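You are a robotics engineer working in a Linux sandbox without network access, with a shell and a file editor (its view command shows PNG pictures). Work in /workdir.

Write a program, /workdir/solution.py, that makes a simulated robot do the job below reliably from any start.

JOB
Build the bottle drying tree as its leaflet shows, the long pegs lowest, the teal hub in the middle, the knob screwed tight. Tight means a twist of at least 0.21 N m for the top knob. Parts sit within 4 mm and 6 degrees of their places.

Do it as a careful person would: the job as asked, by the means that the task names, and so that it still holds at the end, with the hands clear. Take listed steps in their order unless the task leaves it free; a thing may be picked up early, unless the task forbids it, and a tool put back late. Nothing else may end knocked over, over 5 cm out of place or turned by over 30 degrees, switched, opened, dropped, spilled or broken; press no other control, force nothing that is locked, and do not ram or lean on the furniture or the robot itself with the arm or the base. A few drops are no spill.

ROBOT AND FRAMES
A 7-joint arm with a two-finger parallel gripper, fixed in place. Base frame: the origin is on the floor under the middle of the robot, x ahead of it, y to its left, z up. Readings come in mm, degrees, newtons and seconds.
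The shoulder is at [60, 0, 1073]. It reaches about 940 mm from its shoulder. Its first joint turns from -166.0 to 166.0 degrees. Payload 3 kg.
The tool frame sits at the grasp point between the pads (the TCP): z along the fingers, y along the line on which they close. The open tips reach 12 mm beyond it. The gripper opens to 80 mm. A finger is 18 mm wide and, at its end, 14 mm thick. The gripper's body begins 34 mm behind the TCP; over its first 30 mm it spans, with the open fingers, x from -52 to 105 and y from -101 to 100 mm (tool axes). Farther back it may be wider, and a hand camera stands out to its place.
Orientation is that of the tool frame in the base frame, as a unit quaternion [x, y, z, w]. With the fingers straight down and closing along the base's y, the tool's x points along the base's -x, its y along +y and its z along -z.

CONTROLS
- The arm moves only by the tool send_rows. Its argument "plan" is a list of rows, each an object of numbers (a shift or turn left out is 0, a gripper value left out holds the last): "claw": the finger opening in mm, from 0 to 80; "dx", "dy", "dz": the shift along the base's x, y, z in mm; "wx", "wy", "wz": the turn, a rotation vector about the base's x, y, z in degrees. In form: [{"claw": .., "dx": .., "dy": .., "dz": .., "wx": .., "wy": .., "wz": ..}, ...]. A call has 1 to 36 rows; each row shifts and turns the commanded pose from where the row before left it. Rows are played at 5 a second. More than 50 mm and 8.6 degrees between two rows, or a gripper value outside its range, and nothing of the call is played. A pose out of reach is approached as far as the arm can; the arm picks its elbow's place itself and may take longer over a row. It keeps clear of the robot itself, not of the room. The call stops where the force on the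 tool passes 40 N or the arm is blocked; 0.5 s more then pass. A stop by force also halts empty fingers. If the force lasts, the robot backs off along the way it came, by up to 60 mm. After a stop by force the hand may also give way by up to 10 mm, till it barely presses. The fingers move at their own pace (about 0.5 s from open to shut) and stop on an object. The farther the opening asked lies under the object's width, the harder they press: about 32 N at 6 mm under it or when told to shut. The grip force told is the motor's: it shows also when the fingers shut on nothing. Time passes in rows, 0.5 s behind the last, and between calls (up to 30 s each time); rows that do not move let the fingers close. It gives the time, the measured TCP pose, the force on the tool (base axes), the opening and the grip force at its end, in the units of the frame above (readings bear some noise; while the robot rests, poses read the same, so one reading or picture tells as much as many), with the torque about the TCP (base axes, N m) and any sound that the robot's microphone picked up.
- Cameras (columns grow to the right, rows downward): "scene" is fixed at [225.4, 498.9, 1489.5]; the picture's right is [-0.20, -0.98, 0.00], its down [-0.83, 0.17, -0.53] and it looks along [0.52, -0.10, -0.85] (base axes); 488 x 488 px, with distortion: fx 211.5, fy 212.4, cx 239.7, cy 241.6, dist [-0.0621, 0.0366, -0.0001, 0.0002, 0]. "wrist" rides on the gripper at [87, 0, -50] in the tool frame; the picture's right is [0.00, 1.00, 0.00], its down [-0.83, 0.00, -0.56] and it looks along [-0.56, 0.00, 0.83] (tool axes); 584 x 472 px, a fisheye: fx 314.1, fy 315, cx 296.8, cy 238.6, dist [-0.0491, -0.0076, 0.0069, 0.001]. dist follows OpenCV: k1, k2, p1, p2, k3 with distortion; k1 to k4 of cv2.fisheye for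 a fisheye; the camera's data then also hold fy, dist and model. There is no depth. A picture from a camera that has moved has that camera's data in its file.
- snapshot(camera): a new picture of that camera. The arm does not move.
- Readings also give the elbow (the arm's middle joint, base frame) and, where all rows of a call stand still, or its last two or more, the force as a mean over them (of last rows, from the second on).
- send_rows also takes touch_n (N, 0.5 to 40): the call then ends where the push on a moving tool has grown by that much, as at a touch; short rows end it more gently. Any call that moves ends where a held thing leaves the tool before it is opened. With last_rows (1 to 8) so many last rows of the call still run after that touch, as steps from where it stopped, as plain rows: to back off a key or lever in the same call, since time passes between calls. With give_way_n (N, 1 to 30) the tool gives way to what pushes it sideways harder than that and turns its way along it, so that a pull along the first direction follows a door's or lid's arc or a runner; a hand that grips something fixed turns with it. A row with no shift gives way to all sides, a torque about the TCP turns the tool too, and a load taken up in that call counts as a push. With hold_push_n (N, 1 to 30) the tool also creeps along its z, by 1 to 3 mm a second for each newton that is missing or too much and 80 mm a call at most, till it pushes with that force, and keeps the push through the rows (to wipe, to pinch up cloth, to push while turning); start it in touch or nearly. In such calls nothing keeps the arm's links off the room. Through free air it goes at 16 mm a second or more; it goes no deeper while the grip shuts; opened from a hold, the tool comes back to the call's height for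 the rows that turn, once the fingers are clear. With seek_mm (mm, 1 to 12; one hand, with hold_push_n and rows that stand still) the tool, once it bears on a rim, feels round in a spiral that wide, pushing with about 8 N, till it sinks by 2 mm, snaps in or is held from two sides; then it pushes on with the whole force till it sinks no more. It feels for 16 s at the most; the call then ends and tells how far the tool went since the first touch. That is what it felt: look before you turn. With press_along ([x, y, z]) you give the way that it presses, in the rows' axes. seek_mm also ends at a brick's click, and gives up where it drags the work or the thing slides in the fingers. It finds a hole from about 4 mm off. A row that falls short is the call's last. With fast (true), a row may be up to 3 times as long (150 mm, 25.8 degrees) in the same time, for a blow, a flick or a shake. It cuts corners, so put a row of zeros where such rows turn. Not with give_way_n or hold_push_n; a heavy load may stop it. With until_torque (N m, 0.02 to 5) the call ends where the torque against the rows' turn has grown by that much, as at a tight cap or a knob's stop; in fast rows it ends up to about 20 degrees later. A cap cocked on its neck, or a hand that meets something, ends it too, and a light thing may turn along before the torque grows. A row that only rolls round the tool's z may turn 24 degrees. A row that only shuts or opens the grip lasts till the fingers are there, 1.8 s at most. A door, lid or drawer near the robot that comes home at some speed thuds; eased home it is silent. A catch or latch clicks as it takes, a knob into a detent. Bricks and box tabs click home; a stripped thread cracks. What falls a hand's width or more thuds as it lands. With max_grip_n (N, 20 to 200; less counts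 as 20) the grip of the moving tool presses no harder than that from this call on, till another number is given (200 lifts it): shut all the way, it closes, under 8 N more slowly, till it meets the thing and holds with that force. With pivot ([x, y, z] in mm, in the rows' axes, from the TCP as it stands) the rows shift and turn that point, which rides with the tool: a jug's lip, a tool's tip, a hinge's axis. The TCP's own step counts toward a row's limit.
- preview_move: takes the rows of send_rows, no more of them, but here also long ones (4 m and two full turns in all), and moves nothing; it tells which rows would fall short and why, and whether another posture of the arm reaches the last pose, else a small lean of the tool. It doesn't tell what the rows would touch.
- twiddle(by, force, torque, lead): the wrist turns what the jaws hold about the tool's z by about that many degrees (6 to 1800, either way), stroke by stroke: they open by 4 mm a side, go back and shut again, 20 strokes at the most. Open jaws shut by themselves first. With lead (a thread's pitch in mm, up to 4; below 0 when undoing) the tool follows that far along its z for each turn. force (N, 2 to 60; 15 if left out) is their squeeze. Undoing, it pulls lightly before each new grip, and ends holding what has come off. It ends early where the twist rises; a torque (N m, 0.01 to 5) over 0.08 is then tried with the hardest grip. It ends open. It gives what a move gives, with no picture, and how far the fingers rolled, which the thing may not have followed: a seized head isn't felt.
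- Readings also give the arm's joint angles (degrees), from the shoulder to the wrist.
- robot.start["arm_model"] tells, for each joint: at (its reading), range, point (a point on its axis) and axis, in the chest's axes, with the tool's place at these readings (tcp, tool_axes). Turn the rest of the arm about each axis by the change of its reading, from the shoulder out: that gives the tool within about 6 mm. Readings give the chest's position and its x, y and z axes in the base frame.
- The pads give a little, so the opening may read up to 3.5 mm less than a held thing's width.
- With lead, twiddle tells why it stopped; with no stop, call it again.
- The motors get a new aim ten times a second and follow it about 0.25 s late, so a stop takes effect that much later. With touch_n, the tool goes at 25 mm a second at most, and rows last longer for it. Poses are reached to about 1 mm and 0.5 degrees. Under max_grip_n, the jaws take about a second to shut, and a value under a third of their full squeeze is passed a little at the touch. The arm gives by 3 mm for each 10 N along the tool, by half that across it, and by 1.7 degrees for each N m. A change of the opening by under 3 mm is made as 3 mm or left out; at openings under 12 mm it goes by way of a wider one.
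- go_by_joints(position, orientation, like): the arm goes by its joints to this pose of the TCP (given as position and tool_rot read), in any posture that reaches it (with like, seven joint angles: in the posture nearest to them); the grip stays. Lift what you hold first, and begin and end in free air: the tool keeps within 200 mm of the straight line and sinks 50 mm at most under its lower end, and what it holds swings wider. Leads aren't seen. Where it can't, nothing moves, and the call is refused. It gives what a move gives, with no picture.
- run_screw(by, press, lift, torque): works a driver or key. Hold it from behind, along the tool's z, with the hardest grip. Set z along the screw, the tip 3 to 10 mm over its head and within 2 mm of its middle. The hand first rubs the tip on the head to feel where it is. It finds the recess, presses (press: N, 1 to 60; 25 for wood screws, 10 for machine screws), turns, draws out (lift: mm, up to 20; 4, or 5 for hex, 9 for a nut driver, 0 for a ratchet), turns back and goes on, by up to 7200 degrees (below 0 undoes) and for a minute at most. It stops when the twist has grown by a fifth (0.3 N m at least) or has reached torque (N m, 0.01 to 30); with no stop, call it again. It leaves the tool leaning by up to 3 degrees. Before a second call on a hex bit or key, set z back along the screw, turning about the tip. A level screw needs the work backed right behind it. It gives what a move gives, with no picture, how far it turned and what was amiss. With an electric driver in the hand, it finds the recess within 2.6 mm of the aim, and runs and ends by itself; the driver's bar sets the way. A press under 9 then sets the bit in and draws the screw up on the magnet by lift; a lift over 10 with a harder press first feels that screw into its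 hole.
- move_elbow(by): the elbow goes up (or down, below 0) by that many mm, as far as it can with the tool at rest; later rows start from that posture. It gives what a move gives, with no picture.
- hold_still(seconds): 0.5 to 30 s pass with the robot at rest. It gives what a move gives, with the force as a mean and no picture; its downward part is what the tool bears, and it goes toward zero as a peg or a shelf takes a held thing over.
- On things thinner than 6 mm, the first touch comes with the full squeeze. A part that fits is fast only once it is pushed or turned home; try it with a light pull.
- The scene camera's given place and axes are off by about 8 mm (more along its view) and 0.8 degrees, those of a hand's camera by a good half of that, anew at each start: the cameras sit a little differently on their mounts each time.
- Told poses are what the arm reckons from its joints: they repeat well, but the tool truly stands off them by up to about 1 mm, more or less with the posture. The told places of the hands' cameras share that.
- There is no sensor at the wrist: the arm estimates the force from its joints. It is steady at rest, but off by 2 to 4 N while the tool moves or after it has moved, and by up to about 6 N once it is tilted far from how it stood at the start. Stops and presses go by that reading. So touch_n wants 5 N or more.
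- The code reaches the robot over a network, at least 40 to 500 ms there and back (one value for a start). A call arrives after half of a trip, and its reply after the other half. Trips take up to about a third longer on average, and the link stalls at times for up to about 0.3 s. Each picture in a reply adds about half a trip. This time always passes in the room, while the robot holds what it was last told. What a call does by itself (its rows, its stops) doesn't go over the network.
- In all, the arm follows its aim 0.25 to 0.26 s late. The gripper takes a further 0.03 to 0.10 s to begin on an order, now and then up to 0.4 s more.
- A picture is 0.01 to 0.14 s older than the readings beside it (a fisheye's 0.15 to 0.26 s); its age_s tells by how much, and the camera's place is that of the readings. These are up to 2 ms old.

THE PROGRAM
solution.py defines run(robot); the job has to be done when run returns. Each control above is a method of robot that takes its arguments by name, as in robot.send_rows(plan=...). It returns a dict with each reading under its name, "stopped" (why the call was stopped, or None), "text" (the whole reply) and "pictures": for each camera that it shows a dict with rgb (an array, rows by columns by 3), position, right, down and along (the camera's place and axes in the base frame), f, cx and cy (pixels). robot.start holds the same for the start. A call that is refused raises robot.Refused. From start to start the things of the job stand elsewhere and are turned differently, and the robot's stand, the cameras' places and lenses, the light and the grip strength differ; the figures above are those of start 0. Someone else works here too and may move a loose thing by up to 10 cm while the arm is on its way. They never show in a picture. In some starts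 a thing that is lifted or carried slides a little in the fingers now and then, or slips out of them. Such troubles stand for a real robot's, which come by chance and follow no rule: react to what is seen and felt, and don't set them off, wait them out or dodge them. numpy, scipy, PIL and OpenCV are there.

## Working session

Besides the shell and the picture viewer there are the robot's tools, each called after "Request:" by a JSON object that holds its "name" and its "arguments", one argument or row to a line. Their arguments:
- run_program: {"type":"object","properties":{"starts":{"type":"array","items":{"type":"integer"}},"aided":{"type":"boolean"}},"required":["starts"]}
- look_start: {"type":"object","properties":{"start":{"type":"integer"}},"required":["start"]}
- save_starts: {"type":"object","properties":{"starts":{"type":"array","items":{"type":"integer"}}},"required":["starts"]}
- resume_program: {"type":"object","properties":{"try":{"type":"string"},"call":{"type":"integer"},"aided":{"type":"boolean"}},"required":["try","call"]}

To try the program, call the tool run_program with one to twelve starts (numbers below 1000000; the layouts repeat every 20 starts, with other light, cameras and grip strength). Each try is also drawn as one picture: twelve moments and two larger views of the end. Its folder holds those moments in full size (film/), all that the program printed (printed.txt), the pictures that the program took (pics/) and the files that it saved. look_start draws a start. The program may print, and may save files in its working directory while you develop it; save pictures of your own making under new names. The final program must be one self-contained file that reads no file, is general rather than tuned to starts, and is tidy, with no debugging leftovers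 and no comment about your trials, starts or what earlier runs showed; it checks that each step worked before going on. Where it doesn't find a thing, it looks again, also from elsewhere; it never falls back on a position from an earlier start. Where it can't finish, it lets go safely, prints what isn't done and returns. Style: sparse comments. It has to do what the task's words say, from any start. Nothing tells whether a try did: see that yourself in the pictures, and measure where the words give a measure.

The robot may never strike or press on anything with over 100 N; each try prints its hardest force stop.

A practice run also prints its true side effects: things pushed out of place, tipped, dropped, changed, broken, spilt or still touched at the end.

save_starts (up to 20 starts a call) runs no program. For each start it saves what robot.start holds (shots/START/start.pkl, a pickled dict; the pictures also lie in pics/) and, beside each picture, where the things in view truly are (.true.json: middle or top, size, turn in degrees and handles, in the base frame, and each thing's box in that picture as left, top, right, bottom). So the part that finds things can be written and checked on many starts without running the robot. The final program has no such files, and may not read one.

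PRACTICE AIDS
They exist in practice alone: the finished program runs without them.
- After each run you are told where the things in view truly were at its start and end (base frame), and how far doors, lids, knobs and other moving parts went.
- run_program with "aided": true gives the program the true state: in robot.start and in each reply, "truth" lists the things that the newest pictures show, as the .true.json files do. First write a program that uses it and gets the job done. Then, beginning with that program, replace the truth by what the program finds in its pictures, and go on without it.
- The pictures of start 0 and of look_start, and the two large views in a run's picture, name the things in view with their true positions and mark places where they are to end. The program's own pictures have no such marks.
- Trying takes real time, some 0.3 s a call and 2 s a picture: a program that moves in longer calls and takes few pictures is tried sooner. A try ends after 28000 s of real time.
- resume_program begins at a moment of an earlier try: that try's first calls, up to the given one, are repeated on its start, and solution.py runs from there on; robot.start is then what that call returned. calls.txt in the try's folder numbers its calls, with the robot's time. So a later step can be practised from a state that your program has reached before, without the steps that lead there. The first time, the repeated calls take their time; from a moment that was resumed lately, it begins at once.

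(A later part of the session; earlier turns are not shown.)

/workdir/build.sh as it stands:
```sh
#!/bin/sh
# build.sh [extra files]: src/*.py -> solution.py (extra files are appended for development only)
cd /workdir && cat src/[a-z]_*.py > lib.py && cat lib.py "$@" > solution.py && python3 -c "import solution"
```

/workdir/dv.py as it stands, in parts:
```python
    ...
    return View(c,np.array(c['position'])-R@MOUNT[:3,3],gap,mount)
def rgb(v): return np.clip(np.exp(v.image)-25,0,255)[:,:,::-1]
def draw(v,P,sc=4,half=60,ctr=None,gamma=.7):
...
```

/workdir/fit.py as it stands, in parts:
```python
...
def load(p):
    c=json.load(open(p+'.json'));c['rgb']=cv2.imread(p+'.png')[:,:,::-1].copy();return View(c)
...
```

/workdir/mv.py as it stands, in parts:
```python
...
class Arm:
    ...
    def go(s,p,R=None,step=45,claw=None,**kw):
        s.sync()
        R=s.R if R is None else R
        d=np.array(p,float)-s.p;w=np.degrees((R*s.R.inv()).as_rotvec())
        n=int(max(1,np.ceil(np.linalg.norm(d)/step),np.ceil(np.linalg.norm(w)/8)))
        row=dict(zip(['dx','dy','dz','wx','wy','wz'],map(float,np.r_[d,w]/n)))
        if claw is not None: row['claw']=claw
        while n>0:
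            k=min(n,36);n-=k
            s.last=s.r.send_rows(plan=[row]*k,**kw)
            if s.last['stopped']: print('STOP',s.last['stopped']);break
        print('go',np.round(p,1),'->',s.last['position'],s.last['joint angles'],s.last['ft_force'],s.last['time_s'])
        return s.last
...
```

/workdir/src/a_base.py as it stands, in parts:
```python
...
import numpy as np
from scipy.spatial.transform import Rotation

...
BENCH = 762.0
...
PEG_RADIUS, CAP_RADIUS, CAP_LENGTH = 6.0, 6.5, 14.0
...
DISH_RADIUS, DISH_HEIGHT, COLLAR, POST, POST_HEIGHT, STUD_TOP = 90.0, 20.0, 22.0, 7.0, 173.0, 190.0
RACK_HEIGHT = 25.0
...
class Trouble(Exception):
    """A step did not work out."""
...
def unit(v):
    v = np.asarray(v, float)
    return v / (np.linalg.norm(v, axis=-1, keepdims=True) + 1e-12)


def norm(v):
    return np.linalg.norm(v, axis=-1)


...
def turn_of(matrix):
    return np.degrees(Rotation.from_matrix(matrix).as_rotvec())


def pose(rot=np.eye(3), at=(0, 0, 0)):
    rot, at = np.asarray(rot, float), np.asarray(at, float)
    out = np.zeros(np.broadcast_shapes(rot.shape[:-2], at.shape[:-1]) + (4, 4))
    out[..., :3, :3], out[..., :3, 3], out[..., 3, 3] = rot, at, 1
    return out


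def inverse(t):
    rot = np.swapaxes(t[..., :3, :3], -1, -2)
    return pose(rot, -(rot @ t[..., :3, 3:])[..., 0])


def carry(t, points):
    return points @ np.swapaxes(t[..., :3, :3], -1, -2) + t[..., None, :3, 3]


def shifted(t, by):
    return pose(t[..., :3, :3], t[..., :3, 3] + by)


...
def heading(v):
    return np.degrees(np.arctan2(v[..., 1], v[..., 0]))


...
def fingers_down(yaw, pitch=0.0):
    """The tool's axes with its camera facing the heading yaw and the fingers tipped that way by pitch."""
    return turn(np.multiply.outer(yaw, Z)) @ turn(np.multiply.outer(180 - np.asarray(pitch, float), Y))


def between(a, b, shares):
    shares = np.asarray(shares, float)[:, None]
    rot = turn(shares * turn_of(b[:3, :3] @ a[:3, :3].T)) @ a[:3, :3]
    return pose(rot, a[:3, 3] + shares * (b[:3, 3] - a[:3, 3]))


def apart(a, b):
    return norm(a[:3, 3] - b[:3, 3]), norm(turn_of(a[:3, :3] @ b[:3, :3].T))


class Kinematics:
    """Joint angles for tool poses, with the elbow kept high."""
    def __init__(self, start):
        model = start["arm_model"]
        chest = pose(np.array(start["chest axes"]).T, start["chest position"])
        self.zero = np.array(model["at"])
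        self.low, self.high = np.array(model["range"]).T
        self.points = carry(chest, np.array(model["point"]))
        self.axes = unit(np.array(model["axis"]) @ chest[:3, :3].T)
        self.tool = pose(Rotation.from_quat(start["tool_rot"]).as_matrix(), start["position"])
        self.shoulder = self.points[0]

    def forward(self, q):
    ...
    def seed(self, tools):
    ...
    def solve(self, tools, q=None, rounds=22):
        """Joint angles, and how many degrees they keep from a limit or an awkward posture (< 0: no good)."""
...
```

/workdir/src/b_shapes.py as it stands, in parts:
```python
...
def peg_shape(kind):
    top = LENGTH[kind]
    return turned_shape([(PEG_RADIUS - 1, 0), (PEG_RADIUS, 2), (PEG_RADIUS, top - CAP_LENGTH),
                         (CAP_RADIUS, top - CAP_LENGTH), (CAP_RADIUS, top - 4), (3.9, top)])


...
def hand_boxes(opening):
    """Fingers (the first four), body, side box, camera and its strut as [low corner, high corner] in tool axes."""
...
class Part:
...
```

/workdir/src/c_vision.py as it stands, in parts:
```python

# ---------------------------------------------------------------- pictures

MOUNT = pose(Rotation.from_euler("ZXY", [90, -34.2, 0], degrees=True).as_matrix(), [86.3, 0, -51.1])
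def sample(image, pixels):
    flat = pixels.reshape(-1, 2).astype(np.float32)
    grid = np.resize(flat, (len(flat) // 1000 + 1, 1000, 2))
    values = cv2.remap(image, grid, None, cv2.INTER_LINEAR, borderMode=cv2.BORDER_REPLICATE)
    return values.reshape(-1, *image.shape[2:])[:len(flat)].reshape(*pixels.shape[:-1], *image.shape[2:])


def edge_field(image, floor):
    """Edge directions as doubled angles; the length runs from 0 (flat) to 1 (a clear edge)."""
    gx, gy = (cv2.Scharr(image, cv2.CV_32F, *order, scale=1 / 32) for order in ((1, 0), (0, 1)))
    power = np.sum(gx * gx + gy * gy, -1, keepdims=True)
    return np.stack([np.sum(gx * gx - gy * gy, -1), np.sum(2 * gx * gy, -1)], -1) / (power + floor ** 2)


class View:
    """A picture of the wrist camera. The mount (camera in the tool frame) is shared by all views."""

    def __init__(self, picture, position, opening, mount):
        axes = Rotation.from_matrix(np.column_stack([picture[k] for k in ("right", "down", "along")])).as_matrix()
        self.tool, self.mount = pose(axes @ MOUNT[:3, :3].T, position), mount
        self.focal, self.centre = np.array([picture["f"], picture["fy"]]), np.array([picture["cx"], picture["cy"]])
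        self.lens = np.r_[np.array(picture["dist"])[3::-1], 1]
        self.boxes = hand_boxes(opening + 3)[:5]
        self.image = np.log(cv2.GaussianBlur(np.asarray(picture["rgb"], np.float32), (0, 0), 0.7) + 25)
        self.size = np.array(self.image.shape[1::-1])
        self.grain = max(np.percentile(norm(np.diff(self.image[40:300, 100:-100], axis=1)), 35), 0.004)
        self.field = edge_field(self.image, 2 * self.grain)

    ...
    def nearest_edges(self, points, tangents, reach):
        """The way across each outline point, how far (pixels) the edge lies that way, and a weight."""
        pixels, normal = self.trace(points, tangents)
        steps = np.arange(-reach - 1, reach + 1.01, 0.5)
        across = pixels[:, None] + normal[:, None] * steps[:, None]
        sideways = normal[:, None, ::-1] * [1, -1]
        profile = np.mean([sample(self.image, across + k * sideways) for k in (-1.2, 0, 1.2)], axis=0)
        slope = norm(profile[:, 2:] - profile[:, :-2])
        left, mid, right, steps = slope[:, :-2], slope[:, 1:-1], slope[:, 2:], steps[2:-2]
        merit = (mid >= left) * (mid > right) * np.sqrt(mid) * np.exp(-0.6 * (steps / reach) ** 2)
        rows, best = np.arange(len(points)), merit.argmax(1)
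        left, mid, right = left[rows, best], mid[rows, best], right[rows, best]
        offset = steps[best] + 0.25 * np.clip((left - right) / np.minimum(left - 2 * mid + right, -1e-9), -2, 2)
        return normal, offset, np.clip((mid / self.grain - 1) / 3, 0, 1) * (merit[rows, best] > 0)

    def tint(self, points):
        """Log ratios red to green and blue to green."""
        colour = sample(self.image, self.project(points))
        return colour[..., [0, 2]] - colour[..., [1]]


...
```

View /workdir/pics/a.png

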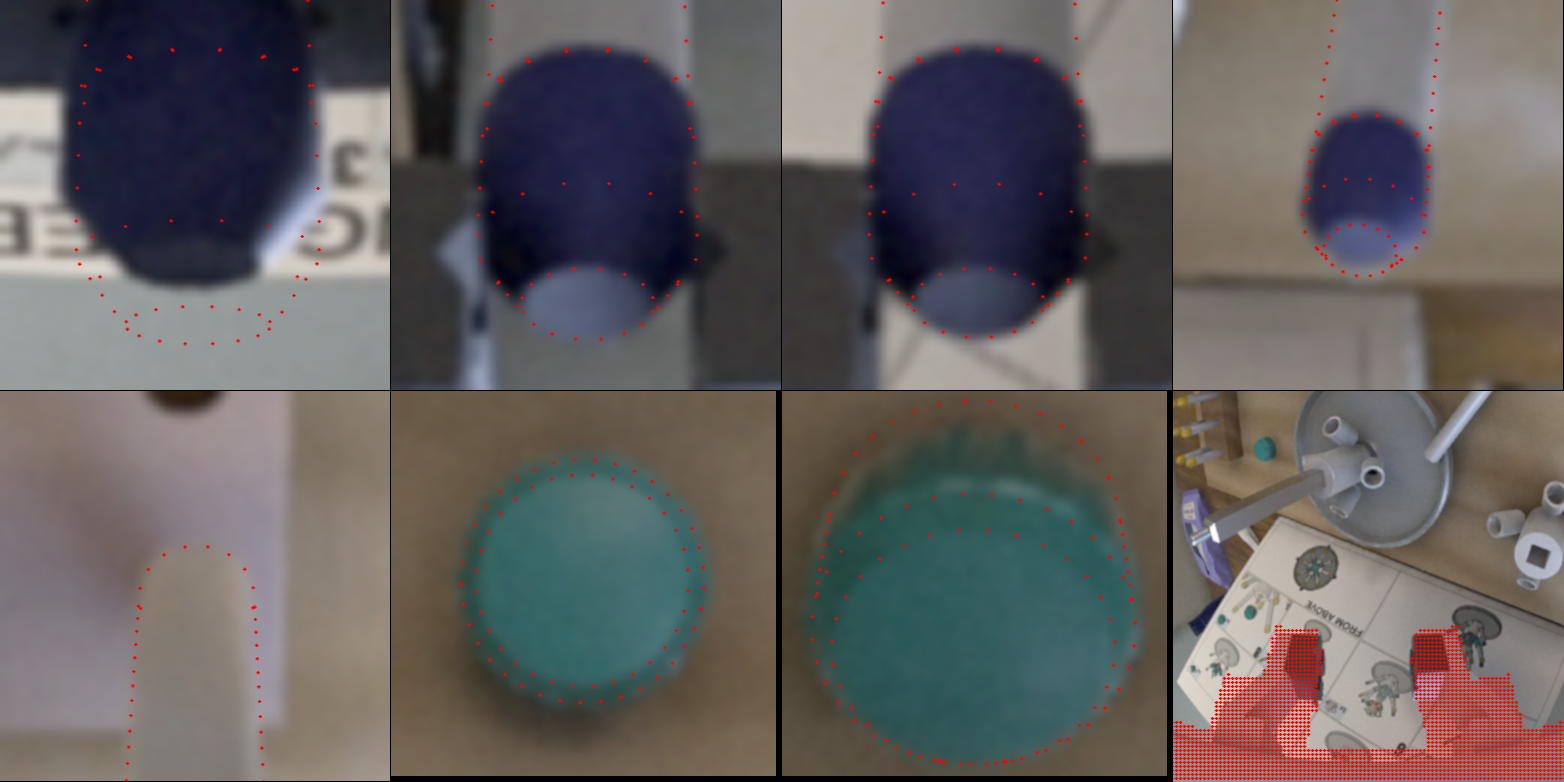

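```bash
cd /workdir && python3 - <<'EOF'
s=open('src/c_vision.py').read()
s=s.replace('''        self.image = np.log(cv2.GaussianBlur(np.asarray(picture["rgb"], np.float32), (0, 0), 0.7) + 25)
''','''        self.image = cv2.GaussianBlur(np.asarray(picture["rgb"], np.float32), (0, 0), 0.7)
        self.logs = np.log(self.image + 25)
''')
s=s.replace("np.diff(self.image[40:300","np.diff(self.logs[40:300").replace("edge_field(self.image, 2","edge_field(self.logs, 2").replace("colour = sample(self.image,","colour = sample(self.logs,")
s=s.replace("slope = norm(profile[:, 2:] - profile[:, :-2])","slope = norm((profile[:, 2:] - profile[:, :-2]) / (profile.mean(1, keepdims=True) + 25))")
open('src/c_vision.py','w').write(s)
s=open('src/b_shapes.py').read()
s=s.replace("(PEG_RADIUS - 1, 0), (PEG_RADIUS, 2)","(PEG_RADIUS - 1.5, 0), (PEG_RADIUS, 2)").replace("(3.9, top)","(3.8, top)")
open('src/b_shapes.py','w').write(s)
s=open('dv.py').read()
s=s.replace("np.clip(np.exp(v.image)-25,0,255)","np.clip(v.image,0,255)")
open('dv.py','w').write(s)
import pickle
d=pickle.load(open('shots/0/start.pkl','rb'));print(d['arm_model'])
EOF
cat > src/d_arm.py <<'EOF'


# ---------------------------------------------------------------- moving

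class Room:
    """What the hand has to keep clear of."""

    def __init__(self):
        self.dish = None
        self.back = None
        self.parts = []
        self.racks = np.zeros((0, 4))

    def height_over(self, points, floor):
        """Distance above the floor level and in front of the leaflet, which leans behind the dish."""
        if self.dish is None:
            return points[..., 2] - BENCH - STUD_TOP - 20
        offset = points - self.dish.at
        leaflet = (118 - offset @ self.back) * 0.87 + offset[..., 2] * 0.49
        return np.minimum(offset[..., 2] - floor, leaflet)

    def balls(self, skip=()):
        return np.vstack([self.racks] + [p.balls() for p in [self.dish, *self.parts] if p and p not in skip])

    def clearance(self, tools, joints, opening, held=None, skip=()):
        """Free room round hand, wrist and the held part (given in tool axes) at each pose; at most 40."""
        boxes, balls = hand_boxes(opening), self.balls(skip)
        tips = np.array([[x, y, z] for box in boxes for x in box[:, 0] for y in box[:, 1] for z in box[:, 2]])
        free = self.height_over(carry(tools, tips), np.repeat([0] * 4 + [RACK_HEIGHT] * 5, 8)).min(1)
        links = np.concatenate([carry(tools, np.outer([-135, -175, -215], Z)),
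                                joints[:, 5:6] + np.array([[0], [0.2], [0.4]]) * (joints[:, 3:4] - joints[:, 5:6])], 1)
        round_bits = [(links, np.array([52, 55, 55, 75, 75, 75]))]
        if held:
            round_bits.append((carry(tools, held.balls()[:, :3]), held.balls()[:, 3]))
        for centres, radii in round_bits:
            free = np.minimum(free, (self.height_over(centres, 0) - radii).min(1))
            for centre, radius in zip(np.swapaxes(centres, 0, 1), radii):
                free = np.minimum(free, (cdist(centre, balls[:, :3]) - balls[:, 3] - radius).min(1, initial=40))
        near = cdist(tools[:, :3, 3], balls[:, :3]).min(0) < 220
        local = carry(inverse(tools), balls[near, :3]).astype(np.float32)
        for low, high in boxes.astype(np.float32):
            outside = np.maximum(np.maximum(low - local, local - high), 0)
            free = np.minimum(free, (np.sqrt(np.einsum("...i,...i", outside, outside)) - balls[near, 3]).min(1, initial=40))
        return free


class Arm:
    def __init__(self, robot, room):
        self.robot, self.room, self.kinematics = robot, room, Kinematics(robot.start)
        self.mount = MOUNT.copy()
        self.held = None
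        self.read(robot.start)

    def read(self, reply):
        self.reply = reply
        self.tool = pose(Rotation.from_quat(reply["tool_rot"]).as_matrix(), reply["position"])
        self.gap, self.joints = reply["finger_gap"], np.array(reply["joint angles"])
        return reply

    def view(self):
        picture = self.robot.snapshot(camera="wrist")["pictures"]["wrist"]
        view = View(picture, self.tool[:3, 3], self.gap, self.mount)
        self.tool = view.tool
        return view

    def rate(self, tools, opening, held=None, skip=(), q=None):
        """Joint angles, spare degrees and clearance for each pose."""
        q, spare = self.kinematics.solve(tools, q)
        free, good = np.full(len(tools), -50.0), spare > 0
        if good.any():
            free[good] = self.room.clearance(tools[good], self.kinematics.forward(q[good])[1], opening, held, skip)
        return q, spare, free

    def follow(self, path, claw=None, **options):
        """Plays the poses as rows. Returns why it stopped, or None."""
        before = np.concatenate([self.tool[None], path[:-1]])
        moves = np.c_[path[:, :3, 3] - before[:, :3, 3], turn_of(path[:, :3, :3] @ np.swapaxes(before[:, :3, :3], 1, 2))]
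        rows = [dict(zip(("dx", "dy", "dz", "wx", "wy", "wz"), move.tolist())) for move in moves]
        if claw is not None:
            rows[0]["claw"] = float(claw)
        for first in range(0, len(rows), 36):
            if self.read(self.robot.send_rows(plan=rows[first:first + 36], **options))["stopped"]:
                return self.reply["stopped"]
        return None

    @staticmethod
    def paced(path, step):
        """The way through these poses in rows that start and end gently."""
        cost = np.cumsum([0] + [max(d / step, a / 7, 1e-6) for d, a in map(apart, path, path[1:])])
        count = int(cost[-1]) + 1
        speed = np.minimum(1, np.minimum(np.arange(count + 2) + 1, np.arange(count + 2, 0, -1)) / 2.5)
        marks = np.interp(np.cumsum(speed) / speed.sum() * cost[-1], cost, np.arange(len(path)))
        legs = np.minimum(marks.astype(int), len(path) - 2)
        return np.array([between(path[i], path[i + 1], [m - i])[0] for i, m in zip(legs, marks)] + [path[-1]])

    def move(self, *goals, step=25, claw=None, **options):
        return self.follow(self.paced([self.tool, *goals], step), claw, **options)

    def grip(self, opening, **options):
        self.follow(self.tool[None], opening, **options)

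    def route(self, goal, opening):
        """The lowest way to the goal that keeps clear of everything, or else the roomiest."""
        best, shares = (-np.inf, None), np.linspace(0, 1, 30)[:, None]
        lowest = min(self.tool[2, 3], goal[2, 3])
        for rise, draw_in in [(rise, draw_in) for rise in (0, 50, 100, 150, 200, 260, 330) for draw_in in (0, 0.15)]:
            ends = np.array([shifted(t, max(lowest + rise - t[2, 3], 0) * Z
                                     + draw_in * (self.kinematics.shoulder - t[:3, 3]) * [1, 1, 0]) for t in (self.tool, goal)])
            q = self.kinematics.seed(ends)
            q[0] = self.joints * [1, 1, 0, 1, 1, 1, 1]
            q = self.kinematics.solve(ends, q)[0]
            swing = q[0] + shares * (q[1] - q[0])
            path = np.concatenate([between(self.tool, ends[0], shares[:-1:3, 0]), self.kinematics.forward(swing)[0],
                                   between(ends[1], goal, shares[2::3, 0])])
            q, spare = self.kinematics.solve(path, np.r_[[q[0]] * 10, swing, [q[1]] * 10], 8)
            free = self.room.clearance(path, self.kinematics.forward(q)[1], opening, self.held)
            wanted = np.minimum(25, np.min([free[i] - 1 + 0.15 * norm(path[:, :3, 3] - path[i, :3, 3]) for i in (0, -1)], 0))
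            merit = min((free - wanted).min(), (spare - min(spare[0], spare[-1], 0) + 3).min())
            if merit >= 0:
                return path
            best = max(best, (merit, path), key=lambda pair: pair[0])
        if best[0] < -12:
            raise Trouble("no clear way for the arm")
        return best[1]

    def travel(self, goal, claw=None):
        if abs(self.joints[2]) > 20:
            self.read(self.robot.move_elbow(by=150))
        path = self.route(goal, self.gap if claw is None else max(claw, self.gap))
        stopped = self.follow(self.paced(list(path), 32), claw)
        if not stopped and apart(self.tool, goal) > (2, 0):
            stopped = self.move(goal)
        return stopped

    def look_at(self, target, distance, yaw, pitch=0.0):
        """A view of the target, from as near to the wished direction as the arm can get."""
        wishes = np.array([(y, p, d) for y in range(-90, 91, 15) for p in range(-45, 31, 7) for d in (1, 1.2, 1.5)], float)
        rot = fingers_down(yaw + wishes[:, 0], pitch + 3 + wishes[:, 1])
        tools = pose(rot, target - rot @ self.mount[:3, 3] - distance * wishes[:, 2:] * (rot @ self.mount[:3, 2]))
        _, spare, free = self.rate(tools, 80, self.held)
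        cost = abs(wishes[:, 0]) / 2 + abs(wishes[:, 1] + 3) + 50 * wishes[:, 2] + np.maximum(12 - spare, 0)
        cost[(spare < 0) | (free < 20)] = np.inf
        if np.isinf(cost.min()):
            raise Trouble("no place to look from")
        self.travel(tools[cost.argmin()], None if self.held else 80)
        return self.view()
EOF
sed -i 's/^from scipy.spatial.transform import Rotation/from scipy.spatial.distance import cdist\nfrom scipy.spatial.transform import Rotation/' src/a_base.py
cat > dev_survey.py <<'EOF'
import pickle,time
def run(robot):
    room=Room();arm=Arm(robot,room);LOG=[];snap=robot.snapshot
    class R:
        def __getattr__(s,k): return getattr(robot,k)
        def snapshot(s,camera):
            r=snap(camera=camera);LOG.append((arm.tool[:3,3].copy(),arm.gap,r['pictures']['wrist'],r['truth'],arm.joints));return r
    arm.robot=R();t0=time.time()
    c=robot.start['pictures']['scene'];p=c['position']+c['along']*(762-c['position'][2])/c['along'][2]
    d=unit((p-arm.kinematics.shoulder)*[1,1,0]);t=arm.kinematics.shoulder*[1,1,0]+d*600+762*Z
    arm.look_at(t,420,heading(d),0)
    T=[t for t in robot.snapshot(camera='scene')['truth']+LOG[0][3] if t['name']=='long peg'];T={tuple(t['centre']) for t in T}
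    D=np.mean(list(T),0)*[1,1,0]+[237,-169,762]
    room.back=unit((D-arm.kinematics.shoulder)*[1,1,0]);room.dish=Part('dish',pose(at=D));h=heading(room.back)
    for yaw,pitch,z,dist in [(0,-8,60,280),(-65,-8,120,200),(0,-20,170,150),(65,-8,120,200),(0,15,110,220)]:
        arm.look_at(D+z*Z,dist,h+yaw,pitch)
    v=room.back=unit([1,1,0]);u=unit([1,-1,0])
    for s in (-270,-100,100,270): arm.look_at(D-70*v+s*u,350,45,-10)
    print(arm.reply['time_s'],round(time.time()-t0),[l[4][2] for l in LOG])
    pickle.dump((D,LOG),open('log.pkl','wb'))
EOF
./build.sh dev_survey.py
```

```text
{'at': [34.61, -21.45, 0.82, 135.88, 0.37, 65.63, 35.23], 'range': [[-164.0, 164.0], [-99.0, 99.0], [-164.0, 164.0], [6.0, 174.0], [-164.0, 164.0], [-33.0, 179.0], [-209.0, 119.0]], 'point': [[60.0, 0.0, 0.0], [60.0, 0.0, 0.0], [-35.1, -65.6, 294.1], [27.4, -21.1, 324.3], [340.5, 200.7, 240.6], [340.5, 200.7, 240.6], [412.3, 251.5, 133.5]], 'axis': [[0.0, 0.0, 1.0], [-0.568, 0.823, 0.0], [-0.301, -0.2077, 0.9307], [-0.5789, 0.8154, -0.0052], [0.7437, 0.5253, -0.4136], [-0.5767, 0.8169, 0.0006], [-0.0012, -0.0001, -1.0]], 'slides': [False, False, False, False, False, False, False], 'tcp': [412.2, 251.4, 33.5], 'tool_axes': [[-1.0, 0.0001, 0.0012], [0.0001, 1.0, -0.0001], [-0.0012, -0.0001, -1.0]]}
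```

Request:
{"name": "run_program", "arguments": {
  "starts": [6,19],
  "aided": true
}}

```text
start 6: the program ran to its end; ended at 40 s after 21 calls; force stops 0; side effects: none; picture: runs/012_start6/film.png
truly, at the start (base frame, mm): long peg middle [187.0, 781.0, 824.0], turned -45.0 degrees; long peg middle [219.0, 750.0, 824.0], turned -45.0 degrees; long peg middle [219.0, 813.0, 824.0], turned -45.0 degrees; long peg middle [251.0, 781.0, 824.0], turned -45.0 degrees; peg hub middle [346.0, 750.0, 788.0], turned -45.0 degrees; short peg middle [548.0, 350.0, 807.0], turned -45.0 degrees; short peg middle [580.0, 318.0, 807.0], turned -45.0 degrees; short peg middle [580.0, 382.0, 807.0], turned -45.0 degrees; short peg middle [612.0, 350.0, 807.0], turned -45.0 degrees; peg hub middle [483.0, 291.0, 788.0], turned -133.0 degrees; short peg middle [612.0, 414.0, 807.0], turned -45.0 degrees; short peg middle [643.0, 382.0, 807.0], turned -45.0 degrees; short peg middle [643.0, 445.0, 807.0], turned -45.0 degrees; short peg middle [675.0, 414.0, 807.0], turned -45.0 degrees; peg hub middle [244.0, 633.0, 788.0], turned -45.0 degrees; top knob middle [606.0, 547.0, 773.0], turned 48.0 degrees
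truly, at the end (base frame, mm): long peg middle [187.0, 781.0, 824.0], turned -45.0 degrees; long peg middle [219.0, 750.0, 824.0], turned -45.0 degrees; long peg middle [219.0, 813.0, 824.0], turned -45.0 degrees; long peg middle [251.0, 781.0, 824.0], turned -45.0 degrees; peg hub middle [346.0, 750.0, 788.0], turned -45.0 degrees; short peg middle [548.0, 350.0, 807.0], turned -45.0 degrees; short peg middle [580.0, 318.0, 807.0], turned -45.0 degrees; short peg middle [580.0, 382.0, 807.0], turned -45.0 degrees; short peg middle [612.0, 350.0, 807.0], turned -45.0 degrees; peg hub middle [483.0, 291.0, 788.0], turned -133.0 degrees; short peg middle [612.0, 414.0, 807.0], turned -45.0 degrees; short peg middle [643.0, 382.0, 807.0], turned -45.0 degrees; short peg middle [643.0, 445.0, 807.0], turned -45.0 degrees; short peg middle [675.0, 414.0, 807.0], turned -45.0 degrees; peg hub middle [244.0, 633.0, 788.0], turned -45.0 degrees; top knob middle [606.0, 547.0, 773.0], turned 48.0 degrees
39.2 32 [np.float64(4.5), np.float64(10.0), np.float64(2.4), np.float64(7.9), np.float64(16.1), np.float64(10.8), np.float64(15.8), np.float64(14.0), np.float64(8.2), np.float64(-1.0)]

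start 19: the program ran to its end; ended at 42 s after 26 calls; force stops 0; side effects: none; picture: runs/012_start19/film.png
truly, at the start (base frame, mm): long peg middle [117.0, 569.0, 824.0], turned -45.0 degrees; long peg middle [148.0, 537.0, 824.0], turned -45.0 degrees; long peg middle [148.0, 601.0, 824.0], turned -45.0 degrees; long peg middle [180.0, 569.0, 824.0], turned -45.0 degrees; peg hub middle [276.0, 537.0, 788.0], turned -45.0 degrees; short peg middle [477.0, 138.0, 807.0], turned -45.0 degrees; short peg middle [509.0, 106.0, 807.0], turned -45.0 degrees; short peg middle [509.0, 170.0, 807.0], turned -45.0 degrees; short peg middle [541.0, 138.0, 807.0], turned -45.0 degrees; peg hub middle [357.0, 153.0, 788.0], turned -33.0 degrees; short peg middle [541.0, 202.0, 807.0], turned -45.0 degrees; short peg middle [573.0, 170.0, 807.0], turned -45.0 degrees; short peg middle [573.0, 233.0, 807.0], turned -45.0 degrees; short peg middle [605.0, 202.0, 807.0], turned -45.0 degrees; peg hub middle [173.0, 421.0, 788.0], turned -45.0 degrees; top knob middle [504.0, 309.0, 773.0], turned -35.0 degrees
truly, at the end (base frame, mm): long peg middle [117.0, 569.0, 824.0], turned -45.0 degrees; long peg middle [148.0, 537.0, 824.0], turned -45.0 degrees; long peg middle [148.0, 601.0, 824.0], turned -45.0 degrees; long peg middle [180.0, 569.0, 824.0], turned -45.0 degrees; peg hub middle [276.0, 537.0, 788.0], turned -45.0 degrees; short peg middle [477.0, 138.0, 807.0], turned -45.0 degrees; short peg middle [509.0, 106.0, 807.0], turned -45.0 degrees; short peg middle [509.0, 170.0, 807.0], turned -45.0 degrees; short peg middle [541.0, 138.0, 807.0], turned -45.0 degrees; peg hub middle [357.0, 153.0, 788.0], turned -33.0 degrees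; short peg middle [541.0, 202.0, 807.0], turned -45.0 degrees; short peg middle [573.0, 170.0, 807.0], turned -45.0 degrees; short peg middle [573.0, 233.0, 807.0], turned -45.0 degrees; short peg middle [605.0, 202.0, 807.0], turned -45.0 degrees; peg hub middle [173.0, 421.0, 788.0], turned -45.0 degrees; top knob middle [504.0, 309.0, 773.0], turned -35.0 degrees
41.2 34 [np.float64(11.7), np.float64(15.9), np.float64(16.8), np.float64(20.2), np.float64(24.1), np.float64(25.0), np.float64(46.0), np.float64(32.8), np.float64(17.1), np.float64(6.0)]
```

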